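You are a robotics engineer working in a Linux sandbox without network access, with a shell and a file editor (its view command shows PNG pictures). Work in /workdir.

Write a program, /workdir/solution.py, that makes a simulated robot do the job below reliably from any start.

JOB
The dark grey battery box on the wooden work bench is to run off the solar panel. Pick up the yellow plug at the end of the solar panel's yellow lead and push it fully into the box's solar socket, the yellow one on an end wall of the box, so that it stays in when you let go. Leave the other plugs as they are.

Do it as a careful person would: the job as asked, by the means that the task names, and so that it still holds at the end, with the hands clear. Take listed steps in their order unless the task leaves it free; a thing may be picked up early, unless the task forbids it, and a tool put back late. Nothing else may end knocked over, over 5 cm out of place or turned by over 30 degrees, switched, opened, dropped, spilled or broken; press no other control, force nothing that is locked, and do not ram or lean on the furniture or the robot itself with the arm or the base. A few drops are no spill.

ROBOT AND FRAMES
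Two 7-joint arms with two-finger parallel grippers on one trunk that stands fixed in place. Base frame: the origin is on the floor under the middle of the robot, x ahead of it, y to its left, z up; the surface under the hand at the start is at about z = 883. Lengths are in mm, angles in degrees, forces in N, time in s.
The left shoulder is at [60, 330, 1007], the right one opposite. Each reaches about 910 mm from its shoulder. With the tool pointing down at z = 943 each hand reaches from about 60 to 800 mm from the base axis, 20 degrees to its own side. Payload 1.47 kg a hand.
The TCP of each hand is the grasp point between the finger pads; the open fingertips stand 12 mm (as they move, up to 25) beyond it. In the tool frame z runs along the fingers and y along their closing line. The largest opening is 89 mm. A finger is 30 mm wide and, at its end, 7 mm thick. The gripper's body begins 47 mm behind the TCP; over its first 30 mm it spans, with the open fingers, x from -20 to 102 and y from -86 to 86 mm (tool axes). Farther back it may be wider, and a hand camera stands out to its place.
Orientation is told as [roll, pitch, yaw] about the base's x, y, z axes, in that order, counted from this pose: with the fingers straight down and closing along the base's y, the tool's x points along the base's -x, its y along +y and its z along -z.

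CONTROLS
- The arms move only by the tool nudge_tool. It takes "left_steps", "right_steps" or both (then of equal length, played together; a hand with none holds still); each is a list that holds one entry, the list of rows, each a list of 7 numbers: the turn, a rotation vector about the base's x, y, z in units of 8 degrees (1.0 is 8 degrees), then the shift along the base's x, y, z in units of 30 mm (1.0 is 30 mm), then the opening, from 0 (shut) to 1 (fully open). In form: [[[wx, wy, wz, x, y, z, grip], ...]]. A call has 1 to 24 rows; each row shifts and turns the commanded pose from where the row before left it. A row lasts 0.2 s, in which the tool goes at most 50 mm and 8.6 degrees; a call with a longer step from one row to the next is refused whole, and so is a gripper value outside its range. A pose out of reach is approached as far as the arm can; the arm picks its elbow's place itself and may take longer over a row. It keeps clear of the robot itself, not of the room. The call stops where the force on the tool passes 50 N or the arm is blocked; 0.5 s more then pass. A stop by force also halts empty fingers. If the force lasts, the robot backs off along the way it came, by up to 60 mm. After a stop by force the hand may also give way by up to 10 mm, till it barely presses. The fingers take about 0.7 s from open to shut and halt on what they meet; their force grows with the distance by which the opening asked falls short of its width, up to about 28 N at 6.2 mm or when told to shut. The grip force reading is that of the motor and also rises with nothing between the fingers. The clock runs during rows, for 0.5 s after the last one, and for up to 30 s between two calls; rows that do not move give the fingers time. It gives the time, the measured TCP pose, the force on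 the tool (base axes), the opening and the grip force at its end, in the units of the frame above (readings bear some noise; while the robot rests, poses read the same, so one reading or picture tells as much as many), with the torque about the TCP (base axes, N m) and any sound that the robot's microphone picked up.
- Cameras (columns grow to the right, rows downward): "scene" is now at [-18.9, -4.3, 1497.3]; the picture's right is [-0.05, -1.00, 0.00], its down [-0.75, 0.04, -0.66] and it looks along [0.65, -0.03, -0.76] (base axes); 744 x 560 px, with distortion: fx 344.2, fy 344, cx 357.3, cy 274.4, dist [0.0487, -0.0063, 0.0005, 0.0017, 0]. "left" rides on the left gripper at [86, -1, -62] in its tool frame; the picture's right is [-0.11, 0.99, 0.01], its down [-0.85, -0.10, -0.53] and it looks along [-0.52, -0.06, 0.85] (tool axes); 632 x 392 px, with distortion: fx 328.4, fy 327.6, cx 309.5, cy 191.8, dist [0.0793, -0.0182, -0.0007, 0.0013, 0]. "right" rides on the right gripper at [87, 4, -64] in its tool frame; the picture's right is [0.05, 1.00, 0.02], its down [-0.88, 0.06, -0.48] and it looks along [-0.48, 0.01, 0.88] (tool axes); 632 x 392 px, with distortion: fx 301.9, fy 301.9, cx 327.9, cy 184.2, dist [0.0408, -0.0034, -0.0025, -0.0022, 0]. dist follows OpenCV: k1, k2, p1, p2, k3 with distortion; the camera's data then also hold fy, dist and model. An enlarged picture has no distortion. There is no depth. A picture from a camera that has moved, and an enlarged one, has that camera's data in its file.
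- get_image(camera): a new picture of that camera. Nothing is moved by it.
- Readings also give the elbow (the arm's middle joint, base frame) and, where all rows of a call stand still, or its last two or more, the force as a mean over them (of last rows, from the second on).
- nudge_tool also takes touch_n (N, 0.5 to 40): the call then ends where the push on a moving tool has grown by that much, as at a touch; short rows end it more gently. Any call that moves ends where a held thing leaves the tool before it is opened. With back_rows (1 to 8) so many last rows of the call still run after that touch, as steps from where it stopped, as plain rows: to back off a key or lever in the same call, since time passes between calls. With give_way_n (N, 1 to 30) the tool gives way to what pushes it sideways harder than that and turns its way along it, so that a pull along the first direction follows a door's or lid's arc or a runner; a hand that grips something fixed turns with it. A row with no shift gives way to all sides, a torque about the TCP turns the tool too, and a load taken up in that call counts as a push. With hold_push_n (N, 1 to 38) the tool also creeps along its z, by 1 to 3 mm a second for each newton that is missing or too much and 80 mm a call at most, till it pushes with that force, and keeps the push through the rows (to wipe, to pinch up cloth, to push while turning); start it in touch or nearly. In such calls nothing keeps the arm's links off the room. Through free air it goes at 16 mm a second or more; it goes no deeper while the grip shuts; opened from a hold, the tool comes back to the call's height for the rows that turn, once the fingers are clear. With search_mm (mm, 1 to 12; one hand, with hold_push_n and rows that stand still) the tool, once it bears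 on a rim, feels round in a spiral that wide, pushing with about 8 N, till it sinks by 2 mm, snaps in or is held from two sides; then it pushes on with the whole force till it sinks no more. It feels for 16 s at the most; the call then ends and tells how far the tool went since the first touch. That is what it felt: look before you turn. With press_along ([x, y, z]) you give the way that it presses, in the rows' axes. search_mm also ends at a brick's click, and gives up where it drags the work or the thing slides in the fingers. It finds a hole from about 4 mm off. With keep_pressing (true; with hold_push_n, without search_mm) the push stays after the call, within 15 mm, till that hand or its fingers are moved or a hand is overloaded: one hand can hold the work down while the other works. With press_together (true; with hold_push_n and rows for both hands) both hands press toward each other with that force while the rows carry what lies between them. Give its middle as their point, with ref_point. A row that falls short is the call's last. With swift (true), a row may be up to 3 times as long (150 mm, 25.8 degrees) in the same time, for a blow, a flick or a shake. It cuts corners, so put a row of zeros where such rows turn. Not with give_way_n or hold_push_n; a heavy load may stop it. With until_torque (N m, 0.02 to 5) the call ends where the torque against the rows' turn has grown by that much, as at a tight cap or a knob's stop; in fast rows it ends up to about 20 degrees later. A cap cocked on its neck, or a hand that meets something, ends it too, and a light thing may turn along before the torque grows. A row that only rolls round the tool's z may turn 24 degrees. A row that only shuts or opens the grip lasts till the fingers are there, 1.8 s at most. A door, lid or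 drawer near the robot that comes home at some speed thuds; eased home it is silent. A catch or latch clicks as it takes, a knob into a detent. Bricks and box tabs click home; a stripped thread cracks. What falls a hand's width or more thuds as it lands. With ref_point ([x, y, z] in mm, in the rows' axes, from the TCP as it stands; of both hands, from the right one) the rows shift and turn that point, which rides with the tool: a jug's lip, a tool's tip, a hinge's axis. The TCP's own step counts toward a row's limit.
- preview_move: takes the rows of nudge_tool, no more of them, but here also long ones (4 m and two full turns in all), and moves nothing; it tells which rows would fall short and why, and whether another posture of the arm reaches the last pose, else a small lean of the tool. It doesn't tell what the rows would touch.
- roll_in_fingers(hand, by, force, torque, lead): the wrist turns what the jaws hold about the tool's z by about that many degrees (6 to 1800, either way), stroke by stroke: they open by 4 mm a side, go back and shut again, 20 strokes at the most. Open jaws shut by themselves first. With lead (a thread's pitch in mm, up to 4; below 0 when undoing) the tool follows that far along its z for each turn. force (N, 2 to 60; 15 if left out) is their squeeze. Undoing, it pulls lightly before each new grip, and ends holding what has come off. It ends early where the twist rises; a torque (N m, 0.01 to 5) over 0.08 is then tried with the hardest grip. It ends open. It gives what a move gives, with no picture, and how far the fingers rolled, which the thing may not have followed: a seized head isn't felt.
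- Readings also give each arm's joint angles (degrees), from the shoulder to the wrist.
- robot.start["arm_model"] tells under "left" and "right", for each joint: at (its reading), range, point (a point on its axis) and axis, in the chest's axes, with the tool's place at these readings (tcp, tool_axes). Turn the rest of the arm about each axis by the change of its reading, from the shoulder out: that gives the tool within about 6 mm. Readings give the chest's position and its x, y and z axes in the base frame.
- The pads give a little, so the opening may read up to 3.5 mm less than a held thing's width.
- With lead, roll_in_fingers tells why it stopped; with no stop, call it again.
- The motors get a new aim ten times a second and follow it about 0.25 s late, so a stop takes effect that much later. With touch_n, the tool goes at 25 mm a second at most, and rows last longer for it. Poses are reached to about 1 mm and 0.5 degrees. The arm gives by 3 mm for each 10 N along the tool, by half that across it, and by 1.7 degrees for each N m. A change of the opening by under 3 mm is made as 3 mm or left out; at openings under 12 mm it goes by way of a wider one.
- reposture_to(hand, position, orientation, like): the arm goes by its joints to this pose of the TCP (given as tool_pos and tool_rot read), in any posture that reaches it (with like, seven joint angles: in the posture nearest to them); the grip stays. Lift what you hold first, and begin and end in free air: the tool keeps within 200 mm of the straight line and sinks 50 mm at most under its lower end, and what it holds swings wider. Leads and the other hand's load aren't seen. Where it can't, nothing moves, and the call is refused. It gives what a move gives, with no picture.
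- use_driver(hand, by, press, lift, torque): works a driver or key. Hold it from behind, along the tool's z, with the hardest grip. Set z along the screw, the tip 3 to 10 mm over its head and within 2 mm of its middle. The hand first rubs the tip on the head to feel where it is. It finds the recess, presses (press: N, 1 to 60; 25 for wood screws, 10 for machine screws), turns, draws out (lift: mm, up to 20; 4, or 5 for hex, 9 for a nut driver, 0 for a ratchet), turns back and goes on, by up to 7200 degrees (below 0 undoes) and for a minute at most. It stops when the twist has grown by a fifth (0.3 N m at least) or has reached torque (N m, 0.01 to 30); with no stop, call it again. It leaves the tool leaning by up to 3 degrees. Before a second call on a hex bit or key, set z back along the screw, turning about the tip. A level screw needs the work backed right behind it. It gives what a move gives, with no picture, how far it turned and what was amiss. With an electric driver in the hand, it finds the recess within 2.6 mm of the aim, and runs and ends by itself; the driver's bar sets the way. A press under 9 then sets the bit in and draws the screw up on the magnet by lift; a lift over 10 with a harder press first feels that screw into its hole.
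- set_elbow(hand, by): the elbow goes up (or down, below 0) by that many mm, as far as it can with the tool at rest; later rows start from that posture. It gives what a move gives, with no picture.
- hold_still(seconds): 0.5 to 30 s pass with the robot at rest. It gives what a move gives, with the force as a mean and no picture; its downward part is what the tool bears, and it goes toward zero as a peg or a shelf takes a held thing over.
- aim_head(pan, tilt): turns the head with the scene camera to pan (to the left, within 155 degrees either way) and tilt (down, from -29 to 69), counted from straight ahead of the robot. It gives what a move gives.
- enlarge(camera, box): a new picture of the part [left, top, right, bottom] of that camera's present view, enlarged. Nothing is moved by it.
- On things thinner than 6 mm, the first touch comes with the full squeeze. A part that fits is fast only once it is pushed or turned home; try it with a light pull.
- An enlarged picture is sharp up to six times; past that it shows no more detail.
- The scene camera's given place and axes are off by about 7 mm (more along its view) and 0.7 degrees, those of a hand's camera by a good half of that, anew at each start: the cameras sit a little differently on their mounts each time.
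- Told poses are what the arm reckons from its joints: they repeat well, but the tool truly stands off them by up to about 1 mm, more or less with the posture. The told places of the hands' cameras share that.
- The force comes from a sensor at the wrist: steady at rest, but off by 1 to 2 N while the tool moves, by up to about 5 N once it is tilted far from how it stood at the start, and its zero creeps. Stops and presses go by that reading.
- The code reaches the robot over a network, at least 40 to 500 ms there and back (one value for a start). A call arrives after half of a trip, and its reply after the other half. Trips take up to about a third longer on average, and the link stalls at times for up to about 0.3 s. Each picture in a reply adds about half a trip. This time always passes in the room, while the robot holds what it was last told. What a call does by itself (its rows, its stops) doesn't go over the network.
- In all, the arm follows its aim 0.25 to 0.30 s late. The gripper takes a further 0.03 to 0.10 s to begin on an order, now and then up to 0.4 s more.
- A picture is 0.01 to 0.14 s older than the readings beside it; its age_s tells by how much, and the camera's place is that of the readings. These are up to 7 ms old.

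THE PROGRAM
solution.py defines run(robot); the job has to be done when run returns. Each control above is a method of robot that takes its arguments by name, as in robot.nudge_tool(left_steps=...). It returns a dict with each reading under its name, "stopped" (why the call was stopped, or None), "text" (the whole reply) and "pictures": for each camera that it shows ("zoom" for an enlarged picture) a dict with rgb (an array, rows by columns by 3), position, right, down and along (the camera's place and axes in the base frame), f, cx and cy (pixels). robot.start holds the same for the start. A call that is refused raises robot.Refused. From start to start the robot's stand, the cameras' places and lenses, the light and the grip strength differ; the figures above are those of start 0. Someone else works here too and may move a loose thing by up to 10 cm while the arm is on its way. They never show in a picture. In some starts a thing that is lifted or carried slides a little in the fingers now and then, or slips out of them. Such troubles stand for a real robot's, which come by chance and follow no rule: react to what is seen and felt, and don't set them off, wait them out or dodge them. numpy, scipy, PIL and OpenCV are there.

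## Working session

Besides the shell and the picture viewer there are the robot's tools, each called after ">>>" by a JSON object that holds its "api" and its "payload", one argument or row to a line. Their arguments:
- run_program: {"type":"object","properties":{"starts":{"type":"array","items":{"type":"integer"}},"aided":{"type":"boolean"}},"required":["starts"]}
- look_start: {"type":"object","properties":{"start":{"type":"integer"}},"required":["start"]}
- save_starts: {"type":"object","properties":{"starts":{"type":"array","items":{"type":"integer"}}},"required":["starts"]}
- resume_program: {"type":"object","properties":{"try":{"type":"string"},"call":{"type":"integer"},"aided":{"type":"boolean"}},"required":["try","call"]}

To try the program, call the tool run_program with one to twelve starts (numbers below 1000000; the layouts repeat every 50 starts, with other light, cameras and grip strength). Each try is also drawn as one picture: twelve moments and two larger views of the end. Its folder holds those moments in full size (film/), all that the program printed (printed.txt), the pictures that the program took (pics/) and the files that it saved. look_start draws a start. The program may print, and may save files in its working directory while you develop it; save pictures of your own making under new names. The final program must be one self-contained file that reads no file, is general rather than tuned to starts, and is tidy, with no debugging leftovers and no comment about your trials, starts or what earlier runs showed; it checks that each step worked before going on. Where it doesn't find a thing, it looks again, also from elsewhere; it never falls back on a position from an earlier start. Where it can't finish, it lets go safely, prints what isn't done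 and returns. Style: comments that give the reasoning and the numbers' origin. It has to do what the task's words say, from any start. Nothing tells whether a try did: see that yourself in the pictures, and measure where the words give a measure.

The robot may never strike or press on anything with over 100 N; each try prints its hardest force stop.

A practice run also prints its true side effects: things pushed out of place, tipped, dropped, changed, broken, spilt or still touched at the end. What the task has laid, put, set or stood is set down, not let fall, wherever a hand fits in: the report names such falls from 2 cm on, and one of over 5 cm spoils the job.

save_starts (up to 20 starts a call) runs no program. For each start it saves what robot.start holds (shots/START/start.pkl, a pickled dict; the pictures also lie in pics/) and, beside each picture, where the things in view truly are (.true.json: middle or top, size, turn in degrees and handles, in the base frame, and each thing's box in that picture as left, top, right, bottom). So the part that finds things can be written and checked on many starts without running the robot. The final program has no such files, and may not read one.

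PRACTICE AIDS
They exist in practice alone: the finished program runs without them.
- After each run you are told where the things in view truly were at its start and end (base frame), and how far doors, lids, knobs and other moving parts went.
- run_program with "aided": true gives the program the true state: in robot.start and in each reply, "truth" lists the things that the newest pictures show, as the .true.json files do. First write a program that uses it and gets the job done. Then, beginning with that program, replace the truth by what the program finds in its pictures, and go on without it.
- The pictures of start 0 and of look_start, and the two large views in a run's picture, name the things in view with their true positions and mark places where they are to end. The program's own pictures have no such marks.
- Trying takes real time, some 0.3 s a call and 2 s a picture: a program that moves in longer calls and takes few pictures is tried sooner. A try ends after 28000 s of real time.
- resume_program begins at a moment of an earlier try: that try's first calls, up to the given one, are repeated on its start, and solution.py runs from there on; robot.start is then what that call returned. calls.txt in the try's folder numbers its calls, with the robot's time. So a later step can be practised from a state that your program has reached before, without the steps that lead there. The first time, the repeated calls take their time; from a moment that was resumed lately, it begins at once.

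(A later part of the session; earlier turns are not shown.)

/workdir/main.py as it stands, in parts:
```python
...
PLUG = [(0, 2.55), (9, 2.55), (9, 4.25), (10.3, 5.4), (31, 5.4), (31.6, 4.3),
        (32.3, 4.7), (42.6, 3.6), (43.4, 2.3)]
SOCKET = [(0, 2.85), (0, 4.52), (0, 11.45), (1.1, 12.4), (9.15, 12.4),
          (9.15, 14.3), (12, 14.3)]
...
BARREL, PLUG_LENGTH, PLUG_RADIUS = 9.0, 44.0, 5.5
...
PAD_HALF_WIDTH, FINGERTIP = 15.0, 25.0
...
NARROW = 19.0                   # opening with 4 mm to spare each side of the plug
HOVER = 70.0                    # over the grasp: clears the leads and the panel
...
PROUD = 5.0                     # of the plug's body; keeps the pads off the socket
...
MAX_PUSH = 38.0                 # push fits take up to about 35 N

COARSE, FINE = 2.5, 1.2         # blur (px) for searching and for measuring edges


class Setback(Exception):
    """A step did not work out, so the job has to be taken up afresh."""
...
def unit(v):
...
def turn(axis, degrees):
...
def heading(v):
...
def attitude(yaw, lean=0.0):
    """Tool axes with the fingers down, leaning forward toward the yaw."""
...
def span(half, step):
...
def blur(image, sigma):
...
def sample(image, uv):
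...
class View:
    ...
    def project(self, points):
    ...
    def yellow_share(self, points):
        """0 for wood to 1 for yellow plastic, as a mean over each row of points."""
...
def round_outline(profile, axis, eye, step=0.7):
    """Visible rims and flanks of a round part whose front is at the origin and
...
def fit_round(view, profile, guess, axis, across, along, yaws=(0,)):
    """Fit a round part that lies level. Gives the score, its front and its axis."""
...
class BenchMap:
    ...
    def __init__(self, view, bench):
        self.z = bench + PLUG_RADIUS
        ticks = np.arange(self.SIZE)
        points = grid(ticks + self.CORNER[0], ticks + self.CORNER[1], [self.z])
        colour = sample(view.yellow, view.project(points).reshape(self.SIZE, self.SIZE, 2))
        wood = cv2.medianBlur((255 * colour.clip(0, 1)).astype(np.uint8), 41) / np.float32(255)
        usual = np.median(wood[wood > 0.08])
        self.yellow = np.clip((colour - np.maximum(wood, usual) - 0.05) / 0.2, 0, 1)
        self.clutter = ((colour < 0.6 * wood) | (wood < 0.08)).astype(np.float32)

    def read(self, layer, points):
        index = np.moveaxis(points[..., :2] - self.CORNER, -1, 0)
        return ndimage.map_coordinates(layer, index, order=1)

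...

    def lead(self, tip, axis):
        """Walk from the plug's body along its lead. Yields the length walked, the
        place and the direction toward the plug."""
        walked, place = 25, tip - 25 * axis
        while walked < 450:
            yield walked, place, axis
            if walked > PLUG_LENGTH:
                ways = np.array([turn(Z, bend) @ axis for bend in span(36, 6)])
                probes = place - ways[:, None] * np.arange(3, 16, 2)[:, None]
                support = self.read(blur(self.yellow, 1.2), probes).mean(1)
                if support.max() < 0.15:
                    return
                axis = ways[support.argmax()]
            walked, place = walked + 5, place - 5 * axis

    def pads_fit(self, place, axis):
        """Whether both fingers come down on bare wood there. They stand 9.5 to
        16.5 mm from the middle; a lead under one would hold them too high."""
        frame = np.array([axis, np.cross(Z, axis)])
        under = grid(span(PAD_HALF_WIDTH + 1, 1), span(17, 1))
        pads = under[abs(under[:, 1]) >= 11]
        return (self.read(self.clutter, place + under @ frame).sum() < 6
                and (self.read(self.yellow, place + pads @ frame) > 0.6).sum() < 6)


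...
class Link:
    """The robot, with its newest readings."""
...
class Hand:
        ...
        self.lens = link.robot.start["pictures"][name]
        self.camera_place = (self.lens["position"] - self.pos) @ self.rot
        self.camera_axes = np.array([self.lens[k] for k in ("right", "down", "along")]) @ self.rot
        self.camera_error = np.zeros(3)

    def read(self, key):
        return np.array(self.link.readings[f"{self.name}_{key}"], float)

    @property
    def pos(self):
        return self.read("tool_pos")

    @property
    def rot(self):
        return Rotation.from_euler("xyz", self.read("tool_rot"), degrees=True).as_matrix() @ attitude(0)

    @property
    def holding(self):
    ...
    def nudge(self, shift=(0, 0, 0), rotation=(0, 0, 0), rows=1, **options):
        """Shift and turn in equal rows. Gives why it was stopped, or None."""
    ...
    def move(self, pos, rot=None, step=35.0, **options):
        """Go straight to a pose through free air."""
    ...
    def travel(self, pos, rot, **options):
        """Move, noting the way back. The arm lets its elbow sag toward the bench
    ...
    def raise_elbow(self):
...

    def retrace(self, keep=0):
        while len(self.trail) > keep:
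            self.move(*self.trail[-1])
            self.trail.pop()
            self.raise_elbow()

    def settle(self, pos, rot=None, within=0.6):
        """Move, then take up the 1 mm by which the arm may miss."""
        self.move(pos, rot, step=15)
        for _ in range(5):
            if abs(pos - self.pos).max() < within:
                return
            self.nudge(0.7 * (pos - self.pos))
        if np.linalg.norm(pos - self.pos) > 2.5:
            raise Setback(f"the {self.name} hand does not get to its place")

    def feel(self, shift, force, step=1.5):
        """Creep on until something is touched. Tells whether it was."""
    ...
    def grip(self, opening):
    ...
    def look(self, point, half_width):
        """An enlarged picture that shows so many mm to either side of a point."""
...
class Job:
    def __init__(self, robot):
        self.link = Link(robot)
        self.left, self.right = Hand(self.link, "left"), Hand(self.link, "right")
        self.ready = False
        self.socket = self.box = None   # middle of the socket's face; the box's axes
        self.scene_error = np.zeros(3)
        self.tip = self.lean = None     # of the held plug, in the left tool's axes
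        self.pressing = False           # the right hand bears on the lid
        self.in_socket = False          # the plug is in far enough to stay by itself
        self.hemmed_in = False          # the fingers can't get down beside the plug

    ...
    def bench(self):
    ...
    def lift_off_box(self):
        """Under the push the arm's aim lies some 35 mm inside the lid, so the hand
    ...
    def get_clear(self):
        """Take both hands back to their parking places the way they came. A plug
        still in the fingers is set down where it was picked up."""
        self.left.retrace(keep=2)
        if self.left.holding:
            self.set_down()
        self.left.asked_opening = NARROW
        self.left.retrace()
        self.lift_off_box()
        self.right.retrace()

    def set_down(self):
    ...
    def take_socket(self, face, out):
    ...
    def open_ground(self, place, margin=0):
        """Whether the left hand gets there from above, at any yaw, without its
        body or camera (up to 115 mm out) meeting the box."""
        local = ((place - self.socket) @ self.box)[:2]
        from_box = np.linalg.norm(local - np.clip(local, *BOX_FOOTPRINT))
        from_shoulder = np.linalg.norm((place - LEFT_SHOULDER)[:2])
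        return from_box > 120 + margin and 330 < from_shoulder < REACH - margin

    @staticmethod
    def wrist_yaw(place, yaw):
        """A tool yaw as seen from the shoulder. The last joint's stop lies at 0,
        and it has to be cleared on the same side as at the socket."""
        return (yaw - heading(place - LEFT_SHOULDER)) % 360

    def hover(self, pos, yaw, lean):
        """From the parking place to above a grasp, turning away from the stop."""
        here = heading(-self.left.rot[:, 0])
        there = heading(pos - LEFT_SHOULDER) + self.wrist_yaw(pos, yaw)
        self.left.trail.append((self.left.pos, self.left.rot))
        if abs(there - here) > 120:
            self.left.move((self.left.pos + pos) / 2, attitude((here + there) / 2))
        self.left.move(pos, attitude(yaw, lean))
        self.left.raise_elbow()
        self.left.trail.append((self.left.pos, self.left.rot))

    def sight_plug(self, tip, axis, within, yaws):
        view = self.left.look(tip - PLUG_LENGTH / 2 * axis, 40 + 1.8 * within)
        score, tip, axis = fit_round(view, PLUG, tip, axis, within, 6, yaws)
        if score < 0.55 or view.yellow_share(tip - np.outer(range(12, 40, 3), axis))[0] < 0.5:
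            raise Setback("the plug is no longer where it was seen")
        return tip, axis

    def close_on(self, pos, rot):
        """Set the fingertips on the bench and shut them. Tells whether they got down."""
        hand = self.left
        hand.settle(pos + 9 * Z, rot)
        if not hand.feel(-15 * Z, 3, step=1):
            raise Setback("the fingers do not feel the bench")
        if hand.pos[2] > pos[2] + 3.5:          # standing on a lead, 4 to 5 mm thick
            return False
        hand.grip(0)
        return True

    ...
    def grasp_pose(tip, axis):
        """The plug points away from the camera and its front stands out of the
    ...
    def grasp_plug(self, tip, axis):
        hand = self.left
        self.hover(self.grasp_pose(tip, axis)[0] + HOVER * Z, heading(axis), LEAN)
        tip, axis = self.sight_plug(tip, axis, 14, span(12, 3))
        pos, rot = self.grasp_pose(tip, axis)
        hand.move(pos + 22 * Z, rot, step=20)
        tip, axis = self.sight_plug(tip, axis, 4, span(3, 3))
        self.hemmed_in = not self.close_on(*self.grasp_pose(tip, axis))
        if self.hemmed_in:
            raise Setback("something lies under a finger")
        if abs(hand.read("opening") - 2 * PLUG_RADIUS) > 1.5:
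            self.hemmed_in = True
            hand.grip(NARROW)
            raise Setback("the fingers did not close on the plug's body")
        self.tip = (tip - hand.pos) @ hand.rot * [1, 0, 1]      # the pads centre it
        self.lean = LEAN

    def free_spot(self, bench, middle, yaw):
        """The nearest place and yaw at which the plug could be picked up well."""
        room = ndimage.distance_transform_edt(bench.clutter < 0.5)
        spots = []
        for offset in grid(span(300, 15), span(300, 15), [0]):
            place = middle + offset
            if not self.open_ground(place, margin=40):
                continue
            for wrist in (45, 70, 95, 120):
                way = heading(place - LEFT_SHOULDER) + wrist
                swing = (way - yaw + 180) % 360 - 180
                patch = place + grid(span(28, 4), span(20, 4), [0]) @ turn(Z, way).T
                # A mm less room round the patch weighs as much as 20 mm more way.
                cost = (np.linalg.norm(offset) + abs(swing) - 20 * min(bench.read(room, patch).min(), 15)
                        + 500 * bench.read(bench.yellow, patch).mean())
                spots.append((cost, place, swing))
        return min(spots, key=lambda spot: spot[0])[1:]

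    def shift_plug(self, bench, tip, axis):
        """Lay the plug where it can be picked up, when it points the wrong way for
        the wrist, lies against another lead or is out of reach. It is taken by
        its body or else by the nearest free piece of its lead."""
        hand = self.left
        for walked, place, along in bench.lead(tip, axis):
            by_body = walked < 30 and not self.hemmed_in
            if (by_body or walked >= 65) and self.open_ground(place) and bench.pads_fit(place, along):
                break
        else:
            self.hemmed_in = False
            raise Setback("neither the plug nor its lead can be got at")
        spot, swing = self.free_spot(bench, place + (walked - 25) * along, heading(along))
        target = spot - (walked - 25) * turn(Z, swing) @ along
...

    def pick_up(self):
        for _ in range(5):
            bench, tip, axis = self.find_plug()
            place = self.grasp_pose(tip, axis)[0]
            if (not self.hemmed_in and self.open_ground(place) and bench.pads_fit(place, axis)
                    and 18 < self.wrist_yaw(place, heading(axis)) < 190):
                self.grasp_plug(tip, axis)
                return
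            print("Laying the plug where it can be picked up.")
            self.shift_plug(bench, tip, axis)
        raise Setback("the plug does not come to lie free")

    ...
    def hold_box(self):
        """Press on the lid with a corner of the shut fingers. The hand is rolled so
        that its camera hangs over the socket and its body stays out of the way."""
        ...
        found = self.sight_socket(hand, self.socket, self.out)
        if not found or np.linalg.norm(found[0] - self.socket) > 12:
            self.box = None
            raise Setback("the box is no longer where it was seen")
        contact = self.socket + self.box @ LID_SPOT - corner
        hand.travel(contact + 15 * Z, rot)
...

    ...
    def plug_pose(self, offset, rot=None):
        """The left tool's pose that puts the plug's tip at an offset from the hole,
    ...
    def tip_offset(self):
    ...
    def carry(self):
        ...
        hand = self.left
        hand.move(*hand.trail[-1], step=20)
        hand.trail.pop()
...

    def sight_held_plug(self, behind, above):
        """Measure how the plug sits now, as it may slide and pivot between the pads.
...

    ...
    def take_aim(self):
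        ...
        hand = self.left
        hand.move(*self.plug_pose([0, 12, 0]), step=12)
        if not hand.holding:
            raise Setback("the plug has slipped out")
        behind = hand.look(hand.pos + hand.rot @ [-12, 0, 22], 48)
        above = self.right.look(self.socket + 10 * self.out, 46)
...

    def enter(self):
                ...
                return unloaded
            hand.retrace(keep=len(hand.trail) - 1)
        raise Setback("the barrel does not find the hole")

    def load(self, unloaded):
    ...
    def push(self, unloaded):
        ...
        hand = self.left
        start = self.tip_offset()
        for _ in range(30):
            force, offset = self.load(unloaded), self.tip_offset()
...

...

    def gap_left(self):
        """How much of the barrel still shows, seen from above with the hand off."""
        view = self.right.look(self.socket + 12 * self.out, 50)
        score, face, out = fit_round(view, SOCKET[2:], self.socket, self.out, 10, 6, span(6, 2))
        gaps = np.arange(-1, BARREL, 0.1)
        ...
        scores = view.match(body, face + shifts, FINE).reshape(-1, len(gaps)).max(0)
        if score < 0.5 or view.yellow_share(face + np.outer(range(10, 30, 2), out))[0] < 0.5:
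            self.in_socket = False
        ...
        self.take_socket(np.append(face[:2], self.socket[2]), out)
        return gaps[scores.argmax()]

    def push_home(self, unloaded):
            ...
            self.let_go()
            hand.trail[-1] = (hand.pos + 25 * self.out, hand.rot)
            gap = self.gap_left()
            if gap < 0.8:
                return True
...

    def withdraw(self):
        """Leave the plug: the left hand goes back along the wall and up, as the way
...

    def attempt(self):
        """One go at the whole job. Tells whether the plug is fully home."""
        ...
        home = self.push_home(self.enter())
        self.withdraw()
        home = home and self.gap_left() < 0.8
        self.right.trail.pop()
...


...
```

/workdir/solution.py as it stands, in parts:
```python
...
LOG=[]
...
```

View /workdir/pics/a.png

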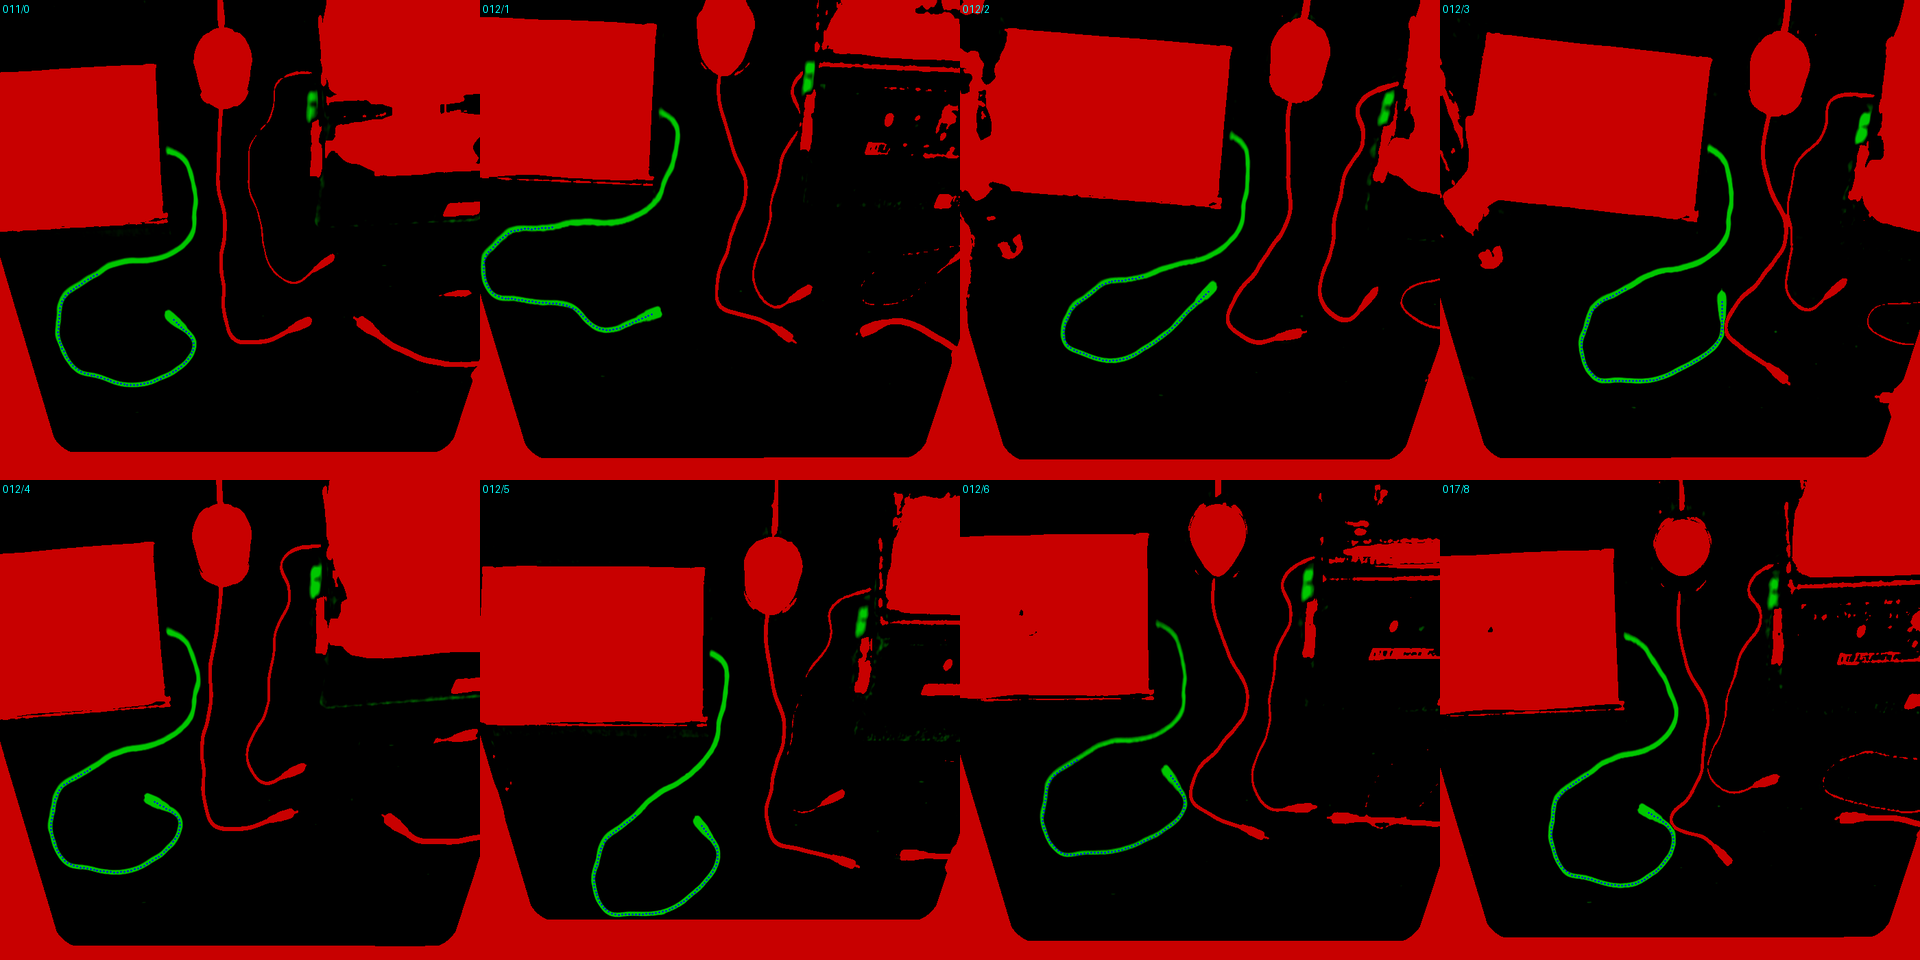

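```bash
cd /workdir && cp main.py main0.py && python - <<'E'
s=open('main.py').read()
def rep(a,b,new):
    global s
    i=s.index(a);j=s.index(b,i) if b else len(s)
    s=s[:i]+new+s[j:]
rep('        colour = sample(view.yellow, view.project(points)','    def read(self, layer','''        uv = view.project(points).reshape(self.SIZE, self.SIZE, 2)
        colour = sample(view.yellow, uv)
        red, green, _ = cv2.split(sample(blur(view.rgb, 0.7), uv))
        wood = cv2.medianBlur((255 * colour.clip(0, 1)).astype(np.uint8), 41) / np.float32(255)
        usual = np.median(wood[wood > 0.08])
        self.yellow = np.clip((colour - np.maximum(wood, usual) - 0.05) / 0.2, 0, 1)
        # Whatever is greyer, redder or much darker than the wood around it.
        self.clutter = np.float32((colour < 0.6 * wood) | (wood < 0.08) | (green < 0.55 * red)
                                  | (green < 0.45 * cv2.medianBlur(green.astype(np.uint8), 41)))

''')
rep('    def lead(self, tip, axis)','    def pads_fit','''    def holds(self, tip, axis):
        """Places to take hold of: the plug's body, then on along its lead. Yields
        the length from the tip, the place and the direction toward the tip."""
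        for length in (20, 15, 25, 10, 30, 5):
            yield length, tip - length * axis, axis
        yellow = blur(self.yellow, 1.2)
        place = tip - PLUG_LENGTH * axis
        for length in np.arange(PLUG_LENGTH + 5, 450, 5):
            ways = np.array([turn(Z, bend) @ axis for bend in span(36, 6)])
            support = self.read(yellow, place - ways[:, None] * np.arange(3, 16, 2)[:, None]).mean(1)
            if support.max() < 0.15:
                return
            axis = unit(ways[support > 0.95 * support.max()].mean(0))
            place = place - 5 * axis
            if length > PLUG_LENGTH + PAD_HALF_WIDTH:
                yield length, place, axis

''')
rep('    def retrace(self','    def settle','''    def retrace(self, keep=0):
        """Go back the way the hand came, till so many poses are left of it."""
        while len(self.trail) > keep:
            self.step_back()

    def step_back(self, **options):
        self.move(*self.trail[-1], **options)
        self.trail.pop()
        self.raise_elbow()

''')
rep('        self.pressing = False           #','    @property\n    def out','''        self.over_bench = 0             # length of the left trail above the grasp
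        self.beside_box = 0             # and its length before the socket
        self.pressing = False           # the right hand bears on the lid
        self.in_socket = False          # the plug is in far enough to stay by itself
        self.hemmed_in = 0              # times the fingers did not get down beside it

''')
rep('        self.left.retrace(keep=2)','        self.left.asked_opening = NARROW','''        if self.left.holding and self.in_socket:
            self.let_go()
        if self.left.holding:
            self.left.retrace(keep=self.over_bench)
            self.set_down()
''')
rep('        self.left.trail.append((self.left.pos, self.left.rot))\n        if abs(there','    def sight_plug','''        if abs(there - here) > 120:
            self.left.travel((self.left.pos + pos) / 2, attitude((here + there) / 2))
        self.left.travel(pos, attitude(yaw, lean))
        self.over_bench = len(self.left.trail)
        self.left.trail.append((self.left.pos, self.left.rot))

''')
rep('    def close_on(self','    @staticmethod\n    def grasp_pose','''    def sight_lead(self, place, along):
        view = self.left.look(place, 60)
        strips = place + span(14, 0.5)[:, None, None] * np.cross(Z, along) + span(6, 2)[:, None] * along
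        share = view.yellow_share(strips)
        if share.max() < 0.4:
            raise Setback("the lead is no longer where it was seen")
        return strips[share > 0.7 * share.max()].mean((0, 1))

    def close_on(self, pos, rot, widths):
        """Set the fingertips on the bench and shut them on something this wide."""
        hand = self.left
        hand.settle(pos + 9 * Z, rot)
        if not hand.feel(-15 * Z, 3, step=1):
            raise Setback("the fingers do not feel the bench")
        if hand.pos[2] < pos[2] + 3.5:          # else they stand on a lead, 4 to 5 mm thick
            hand.grip(0)
            if widths[0] < hand.read("opening") < widths[1]:
                self.hemmed_in = 0
                return
            hand.grip(NARROW)
        self.hemmed_in += 1
        raise Setback("the fingers did not get a proper hold")

''')
rep('        self.hemmed_in = not self.close_on','        self.tip = (tip - hand.pos)','''        self.close_on(*self.grasp_pose(tip, axis), ON_BODY)
''')
rep('                swing = (way - yaw + 180)','                patch =','''                swing = np.clip((way - yaw + 180) % 360 - 180, -150, 150)
''')
rep('        for walked, place, along in bench.lead','    def pick_up','''        holds = [(length, place, along) for length, place, along in bench.holds(tip, axis)
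                 if self.open_ground(place) and bench.pads_fit(place, along)]
        if not holds:
            raise Setback("neither the plug nor its lead can be got at")
        length, place, along = holds[3 * self.hemmed_in % len(holds)]    # elsewhere after a miss
        by_body = length < PLUG_LENGTH
        ahead = (length - PLUG_LENGTH / 2) * along
        spot, swing = self.free_spot(bench, place + ahead, heading(along))
        target = spot - turn(Z, swing) @ ahead
        while not self.open_ground(target):
            target = target + 0.2 * (spot - target)
        # The pads work either way round: take the way that suits the wrist.
        yaw = min((heading(along), heading(along) + 180),
                  key=lambda yaw: abs(self.wrist_yaw(place, yaw) + swing / 2 - 170))
        down = self.bench + FINGERTIP
        self.hover(np.append(place[:2], down + HOVER), yaw, 0)
        if by_body:
            tip, true_axis = self.sight_plug(tip, axis, 14, span(12, 3))
            place, yaw = tip - length * true_axis, yaw + heading(true_axis) - heading(axis)
        else:
            place = self.sight_lead(place, along)
        self.close_on(np.append(place[:2], down), attitude(yaw), ON_BODY if by_body else ON_LEAD)
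        # High enough for what trails behind to ride over the other leads.
        height = down + np.clip(0.5 * length, 15, HOVER)
        hand.move(np.append(place[:2], height), step=15)
        hand.move(np.append(target[:2], height), attitude(yaw + swing), step=15)
        self.set_down()
        hand.retrace()

''')
rep('        if not found or np.linalg.norm(found[0]','        contact = ','''        if not found:
            self.box = None
            raise Setback("the box is no longer where it was seen")
        if np.linalg.norm(found[0] - self.socket) > 8:          # someone has moved it
            self.take_socket(np.append(found[0][:2], self.socket[2]), found[1])
''')
rep('        hand.move(*hand.trail[-1], step=20)','    def sight_held_plug','''        hand.step_back(step=20)
        lying = self.plug_pose(np.zeros(3))[1]
        for offset, rot in (([-160, 130, 50], attitude(20, 35)),
                            ([-110, 92, 50], turn(Z, 25) @ lying @ turn(Z, -40)),
                            ([-10, 42, 45], lying)):
            self.check_hold()
            hand.travel(*self.plug_pose(offset, rot))
        self.beside_box = len(hand.trail)

    def check_hold(self):
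        if self.left.read("opening") < ON_BODY[0]:
            raise Setback("the plug has slipped out")

''')
rep('        hand.move(*self.plug_pose([0, 12, 0]), step=12)','        behind = ','''        hand.move(*self.plug_pose([0, 12, 0]), step=12)
        self.check_hold()
''')
rep('            hand.retrace(keep=len(hand.trail) - 1)','        raise Setback("the barrel does not','''            hand.step_back(step=6)
''')
rep('        start = self.tip_offset()\n','    def gap_left','''        start, snapped = self.tip_offset(), False
        for _ in range(40):
            force, offset = self.load(unloaded), self.tip_offset()
            snapped = "snap" in str(self.link.readings.get("heard"))
            if snapped or force[1] > MAX_PUSH or offset[1] < -BARREL - PROUD:
                break
            step = 0.25 * force - 0.4 * (offset - start / 2) - 0.7 * X
            step[1] = -2
            if hand.nudge(self.box @ step):
                break
        self.ease_off(unloaded)
        self.in_socket = self.in_socket or snapped or self.resists_pull(unloaded)
        if not self.in_socket:
            raise Setback("the barrel does not go into the hole")

    def ease_off(self, unloaded):
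        """Take the load off the arm, so that nothing springs when the fingers open."""
        for _ in range(6):
            force = self.load(unloaded)
            if abs(force).max() < 2:
                return
            self.left.nudge(self.box @ [0.25 * force[0] + 0.2 * force[1], 0.6 * force[1], 0.25 * force[2]])

    def resists_pull(self, unloaded):
        """Pull with 1.5 to 3 N, well under the 5 N that the loosest plug takes."""
        start = self.tip_offset()[1]
        for _ in range(10):
            self.left.nudge(self.box @ [0.35, 1, 0])
            if self.load(unloaded)[1] < -1.5:
                self.left.nudge(self.box @ [-0.7, -2, 0])
                return True
            if self.tip_offset()[1] > start + 2.5:
                break
        return False

    def let_go(self):
        """Open, and draw the fingers off the plug along their own length. The way in
        is now taken by the plug, so the way out leads on along the wall and up."""
        hand = self.left
        hand.grip(NARROW + 2)
        off = hand.pos - 42 * hand.rot[:, 2] + 3 * self.out
        hand.trail[self.beside_box:] = [(off + self.box @ [-30, 15, 35], hand.rot)]
        hand.move(off, step=10)

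''')
rep('        score, face, out = fit_round(view, SOCKET[2:]','        gaps = ','''        score, face, out = fit_round(view, SOCKET[2:], self.socket, self.out, 12, 6, span(6, 2))
        if score < 0.5:
            raise Setback("the socket does not show clearly")
        self.take_socket(np.append(face[:2], self.socket[2]), out)
        if view.yellow_share(face + np.outer(range(10, 30, 2), out))[0] < 0.4:
            self.in_socket = False
            raise Setback("the plug has not stayed in the socket")
''')
rep('        if score < 0.5 or view.yellow_share(face + np','        return gaps[','')
rep('            hand.trail[-1] = (hand.pos + 25','            gap = self','')
rep('    def withdraw(self)','    def attempt','')
rep('        self.withdraw()\n','\n\ndef run','''        self.left.retrace(keep=self.over_bench + 1)
        self.lift_off_box()
        home = home and self.gap_left() < HOME_GAP      # now with no hand on anything
        self.right.retrace(keep=1)
        return home
''')
s=s.replace("            if gap < 0.8:","            if gap < HOME_GAP:")
s=s.replace('''
COARSE, FINE =''','''ON_BODY, ON_LEAD = (9, 12.5), (1, 6)    # openings that the fingers read when shut on these
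HOME_GAP = 0.8                  # of bare barrel; the pictures measure it to about 0.4 mm

COARSE, FINE =''',1)
open('main.py','w').write(s)
E
cat > dev.py <<'E'


# ======== dev logging
import pickle, builtins, time, traceback
TXT=[];LOG=[];T={};JOB=[];KEY=[]
def r1(v,n=1): return np.round(np.array(v,float),n).tolist()
def log(*a): TXT.append(' '.join(str(x) for x in a))
def print(*a): log('##',*a);KEY.append(' '.join(str(x) for x in a)[:110])
def tsock():
    t=T['battery box solar socket'];return np.array(t['centre'])+turn(Z,t['yaw'])@[0,6,0],t['yaw']
def tstate():
    if 'solar panel plug' not in T or 'battery box solar socket' not in T: return ''
    p=T['solar panel plug'];S,by=tsock();L=JOB[0].left;P=np.array(p['centre'])
    return f"| plug {r1(P,0)} hd {p['yaw']+90} tilt {p['tilt']} inhand {r1((P-L.pos)@L.rot)} relsock {r1((P-S)@turn(Z,by))} sock {r1(S,0)} {by}"
def where(): return '/'.join(f.name for f in traceback.extract_stack()[:-2] if f.name not in('w','run','_run','do','nudge','attempt','look','enlarge') and f.filename==where.__code__.co_filename)
_do=Link.do
def do(self,control,**k):
    r=_do(self,control,**k)
    for t in r.get('truth') or []: T[t['name']]=t
    if control=='enlarge':
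        j=JOB[0];LOG.append(dict(tag=where(),cam=k['camera'],pic=r['pictures']['zoom'],L=(j.left.pos,j.left.rot),R=(j.right.pos,j.right.rot),op=(j.left.read('opening'),j.right.read('opening')),T=dict(T),
            corr=j.scene_error.copy() if k['camera']=='scene' else getattr(j,k['camera']).rot@getattr(j,k['camera']).camera_error,socket=j.socket,box=j.box,tip=j.tip,lean=j.lean,fits=[]))
        log('   PIC',len(LOG)-1,where(),k['camera'],tstate())
    elif 'left_tool_pos' in r and control!='aim_head':
        h=k.get('hand') or ('left' if 'left_steps' in k else 'right');g=lambda n:r[h+'_'+n]
        log(NC[0],where(),h[0],r['t'],g('tool_pos'),g('tool_rot'),'F',g('contact_force'),'o',g('opening'),g('finger_force'),'q',[int(x) for x in g('joint angles')],(r['stopped'] or '')[:100],r.get('heard',''))
    NC[0]+=1
    return r
NC=[1]
Link.do=do
_fit=fit
def fit(view,outline_at,*a):
    t0=time.process_time();o=_fit(view,outline_at,*a);log('     fit %.2f'%o[0],r1(o[1]),'moved',r1(o[1]-a[0]),'yaw %.1f'%o[2],'%.1fs'%(time.process_time()-t0))
    uv=view.project(outline_at(o[2],view.eye-o[1])[:,0]+o[1])
    for e in LOG[-2:]:
        if e['pic']['f']==view.f: e['fits'].append((o[0],uv))
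    return o
def wrap(name,after):
    f=getattr(Job,name)
    def w(self,*a):
        o=f(self,*a);log('  ==',name,after(self,o,a));return o
    setattr(Job,name,w)
wrap('take_socket',lambda s,o,a:(r1(s.socket),r1(heading(s.out)-90),'err',r1(s.socket-tsock()[0]) if T else ''))
wrap('find_plug',lambda s,o,a:(r1(o[1]-22.5*o[2]),r1(heading(o[2]))))
wrap('sight_plug',lambda s,o,a:(r1(o[0]-22.5*o[1]),r1(heading(o[1]))))
wrap('free_spot',lambda s,o,a:(r1(o[0]),r1(o[1])))
def held(s,o,a):
    fr,ax=s.left.pos+s.left.rot@s.tip,s.left.rot@turn(Y,s.lean)@-X
    for v,e in zip(a,LOG[-2:]): e['fits'].append((0,v.project(round_outline(PLUG,ax,v.eye-fr)[:,0]+fr)))
    return r1(s.tip),r1(s.lean),'centre rel sock',r1((fr-22.5*ax-s.socket)@s.box)
wrap('sight_held_plug',held)
wrap('tip_offset',lambda s,o,a:r1(o))
wrap('load',lambda s,o,a:(r1(o),'right',r1(s.right.read('contact_force'))))
wrap('gap_left',lambda s,o,a:(KEY.append('gap %.1f'%o),r1(o)))
wrap('resists_pull',lambda s,o,a:o)
_climb=climb
def climb(s,c):
    o=_climb(s,c)
    if 'sight_held_plug' in where(): log('     held quality %.2f'%o[0])
    return o
_init=Job.__init__
def init(s,r):
    JOB[:]=[s];_init(s,r)
    for t in r.start.get('truth') or []: T[t['name']]=t
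Job.__init__=init
_run=run
def run(robot):
    try: _run(robot)
    except Exception: log(traceback.format_exc());KEY.append(traceback.format_exc()[-500:])
    finally:
        pickle.dump(LOG,open('log.pkl','wb'));open('full.txt','w').write('\n'.join(TXT));builtins.print('\n'.join(KEY[-14:]))
E
cat > mk.sh <<'E'
cat main.py dev.py > solution.py; python -m pyflakes main.py 2>/dev/null; python -c "import solution"
E
sh mk.sh; sed -n '/^class Job/,$p' main.py | sed -n '/def gap_left/,$p'
```

```text
    def gap_left(self):
        """How much of the barrel still shows, seen from above with the hand off."""
        view = self.right.look(self.socket + 12 * self.out, 50)
        score, face, out = fit_round(view, SOCKET[2:], self.socket, self.out, 12, 6, span(6, 2))
        if score < 0.5:
            raise Setback("the socket does not show clearly")
        self.take_socket(np.append(face[:2], self.socket[2]), out)
        if view.yellow_share(face + np.outer(range(10, 30, 2), out))[0] < 0.4:
            self.in_socket = False
            raise Setback("the plug has not stayed in the socket")
        gaps = np.arange(-1, BARREL, 0.1)
        body = round_outline(PLUG[2:], -out, view.eye - face + BARREL * out)
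        shifts = grid(span(0.6, 0.15), gaps - BARREL) @ [np.cross(out, Z), out]
        scores = view.match(body, face + shifts, FINE).reshape(-1, len(gaps)).max(0)
        return gaps[scores.argmax()]

    def push_home(self, unloaded):
        """Push, let go and look. If the plug slid back in the fingers before it was
        home, take it anew where it stands and push on."""
        hand = self.left
        for _ in range(3):
            self.push(unloaded)
            self.let_go()
            gap = self.gap_left()
            if gap < HOME_GAP:
                return True
            self.tip[0] = -PAD_HALF_WIDTH - PROUD - BARREL
            hand.settle(*self.plug_pose([0, gap - BARREL, 0]))
            hand.grip(0)
        self.let_go()
        return False

    def attempt(self):
        """One go at the whole job. Tells whether the plug is fully home."""
        if not self.ready:
            self.get_ready()
        self.get_clear()
        if self.box is None:
            self.find_socket()
        self.pick_up()
        self.hold_box()
        self.carry()
        home = self.push_home(self.enter())
        self.left.retrace(keep=self.over_bench + 1)
        self.lift_off_box()
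        home = home and self.gap_left() < HOME_GAP      # now with no hand on anything
        self.right.retrace(keep=1)
        return home


def run(robot):
    job = Job(robot)
    for _ in range(10):
        try:
            home = job.attempt()
        except Setback as setback:
            print(f"Setback: {setback}.")
            if job.in_socket:
                break
        else:
            print("Done: the yellow plug is home in the solar socket." if home else
                  "Not done: the yellow plug is in the solar socket, but not fully.")
            return
    try:
        job.get_clear()
    except Setback as setback:
        print(f"The hands could not be taken back: {setback}.")
    print("Not done: the yellow plug is not home in the solar socket.")
```

>>> {"api": "run_program", "payload": {
  "starts": [0,4],
  "aided": true
}}

```text
start 0: the program ran to its end; ended at 97 s after 68 calls; force stops 0; side effects: none; picture: runs/018_start0/film.png
truly, at the start (base frame, mm): solar panel plug middle [532.0, 101.0, 888.0], turned -40.0 degrees; battery box solar socket middle [760.0, -95.0, 951.0], turned 3.0 degrees; modem plug middle [521.0, -183.0, 888.0], turned -36.0 degrees; work light plug middle [524.0, -88.0, 888.0], turned -156.0 degrees; solar panel lead middle [573.0, 158.0, 885.0]; battery box switch middle [665.0, -264.0, 986.0], turned to -13.0 degrees (shut -13.0, open 13.0); battery box lid middle [729.0, -232.0, 1040.0], turned to -0.0 degrees (shut 0.0, open 112.0); fan plug middle [569.0, -322.0, 888.0], turned -177.0 degrees; red charger plug middle [616.0, -123.0, 888.0], turned -146.0 degrees; battery box handle middle [752.0, -230.0, 1053.0], turned to -0.0 degrees (shut 0.0, open 90.0); water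 glass middle [564.0, 403.0, 933.0], turned -85.0 degrees; test lamp head middle [774.0, 281.0, 1349.0], turned to -0.0 degrees (shut 0.0, open 75.0)
truly, at the end (base frame, mm): solar panel plug middle [759.0, -75.0, 950.0], turned -167.0 degrees; battery box solar socket middle [760.0, -95.0, 951.0], turned 3.0 degrees; work light lead middle [644.0, 18.0, 885.0]; work light plug middle [524.0, -88.0, 888.0], turned -156.0 degrees; solar panel lead middle [665.0, 97.0, 896.0]; red charger plug middle [616.0, -123.0, 888.0], turned -146.0 degrees; modem plug middle [521.0, -183.0, 888.0], turned -36.0 degrees; red charger lead middle [766.0, -55.0, 886.0]; battery box middle [728.0, -236.0, 956.0], turned -87.0 degrees; battery box switch middle [665.0, -264.0, 986.0], turned to -13.0 degrees (shut -13.0, open 13.0); battery box lid middle [729.0, -232.0, 1040.0], turned to -0.0 degrees (shut 0.0, open 112.0); battery box handle middle [751.0, -230.0, 1053.0], turned to -0.0 degrees (shut 0.0, open 90.0); work light switch middle [873.0, 26.0, 911.0], turned to -13.0 degrees (shut -13.0, open 13.0); work light middle [888.0, 27.0, 972.0], turned -87.0 degrees; fan plug middle [569.0, -322.0, 888.0], turned -177.0 degrees; solar panel middle [775.0, 281.0, 892.0], turned -87.0 degrees
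truly, parts that move: battery box switch turns from -13 (shut) to 13 (open) degrees: -13 at the start, -13 to -13 on the way, -13 at the end; battery box lid turns from 0 (shut) to 112 (open) degrees: -0 at the start, -0 to -0 on the way, -0 at the end; battery box handle turns from 0 (shut) to 90 (open) degrees: -0 at the start, -0 to -0 on the way, -0 at the end; test lamp head turns from 0 (shut) to 75 (open) degrees: -0 at the start, -0 to -0 on the way, -0 at the end; work light switch turns from -13 (shut) to 13 (open) degrees: -13 at the start, -13 to -13 on the way, -13 at the end; test lamp switch turns from -13 (shut) to 13 (open) degrees: -13 at the start, -13 to -13 on the way, -13 at the end
gap 0.1
gap 0.2
Done: the yellow plug is home in the solar socket.

start 4: the program ran to its end; ended at 455 s after 238 calls; force stops 0; side effects: none; picture: runs/018_start4/film.png
truly, at the start (base frame, mm): solar panel plug middle [538.0, 126.0, 890.0], turned -25.0 degrees; battery box solar socket middle [763.0, -100.0, 952.0], turned 4.0 degrees; modem plug middle [504.0, -222.0, 890.0], turned -37.0 degrees; work light plug middle [516.0, -61.0, 890.0], turned -164.0 degrees; red charger plug middle [581.0, -79.0, 890.0], turned -156.0 degrees; battery box switch middle [672.0, -272.0, 987.0], turned to -13.0 degrees (shut -13.0, open 13.0); battery box lid middle [736.0, -238.0, 1042.0], turned to -0.0 degrees (shut 0.0, open 112.0); battery box handle middle [758.0, -236.0, 1055.0], turned to -0.0 degrees (shut 0.0, open 90.0); fan plug middle [629.0, -327.0, 893.0], turned -169.0 degrees
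truly, at the end (base frame, mm): solar panel plug middle [762.0, -80.0, 952.0], turned -82.0 degrees; battery box solar socket middle [763.0, -100.0, 952.0], turned 4.0 degrees; work light plug middle [516.0, -61.0, 890.0], turned -164.0 degrees; work light lead middle [644.0, 36.0, 887.0]; red charger plug middle [581.0, -79.0, 890.0], turned -156.0 degrees; solar panel lead middle [664.0, 90.0, 898.0]; red charger lead middle [759.0, -60.0, 887.0]; modem plug middle [504.0, -222.0, 890.0], turned -37.0 degrees; battery box middle [734.0, -242.0, 957.0], turned -86.0 degrees; battery box switch middle [672.0, -272.0, 987.0], turned to -13.0 degrees (shut -13.0, open 13.0); battery box lid middle [736.0, -238.0, 1042.0], turned to -0.0 degrees (shut 0.0, open 112.0); battery box handle middle [758.0, -236.0, 1055.0], turned to -0.0 degrees (shut 0.0, open 90.0); work light switch middle [874.0, 23.0, 912.0], turned to -13.0 degrees (shut -13.0, open 13.0); work light middle [889.0, 24.0, 974.0], turned -86.0 degrees; solar panel middle [770.0, 277.0, 893.0], turned -86.0 degrees; fan plug middle [629.0, -327.0, 893.0], turned -169.0 degrees
truly, parts that move: battery box switch turns from -13 (shut) to 13 (open) degrees: -13 at the start, -13 to -13 on the way, -13 at the end; battery box lid turns from 0 (shut) to 112 (open) degrees: -0 at the start, -0 to -0 on the way, -0 at the end; battery box handle turns from 0 (shut) to 90 (open) degrees: -0 at the start, -0 to -0 on the way, -0 at the end; test lamp switch turns from -13 (shut) to 13 (open) degrees: -13 at the start, -13 to -13 on the way, -13 at the end; work light switch turns from -13 (shut) to 13 (open) degrees: -13 at the start, -13 to -13 on the way, -13 at the end
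Laying the plug where it can be picked up.
Laying the plug where it can be picked up.
Laying the plug where it can be picked up.
Laying the plug where it can be picked up.
Laying the plug where it can be picked up.
Setback: the plug does not come to lie free.
Setback: stopped in row 4 (left hand): the held thing left the tool; the commanded pose is now the measured on
Laying the plug where it can be picked up.
Laying the plug where it can be picked up.
Laying the plug where it can be picked up.
gap -0.2
gap -0.2
Done: the yellow plug is home in the solar socket.
```

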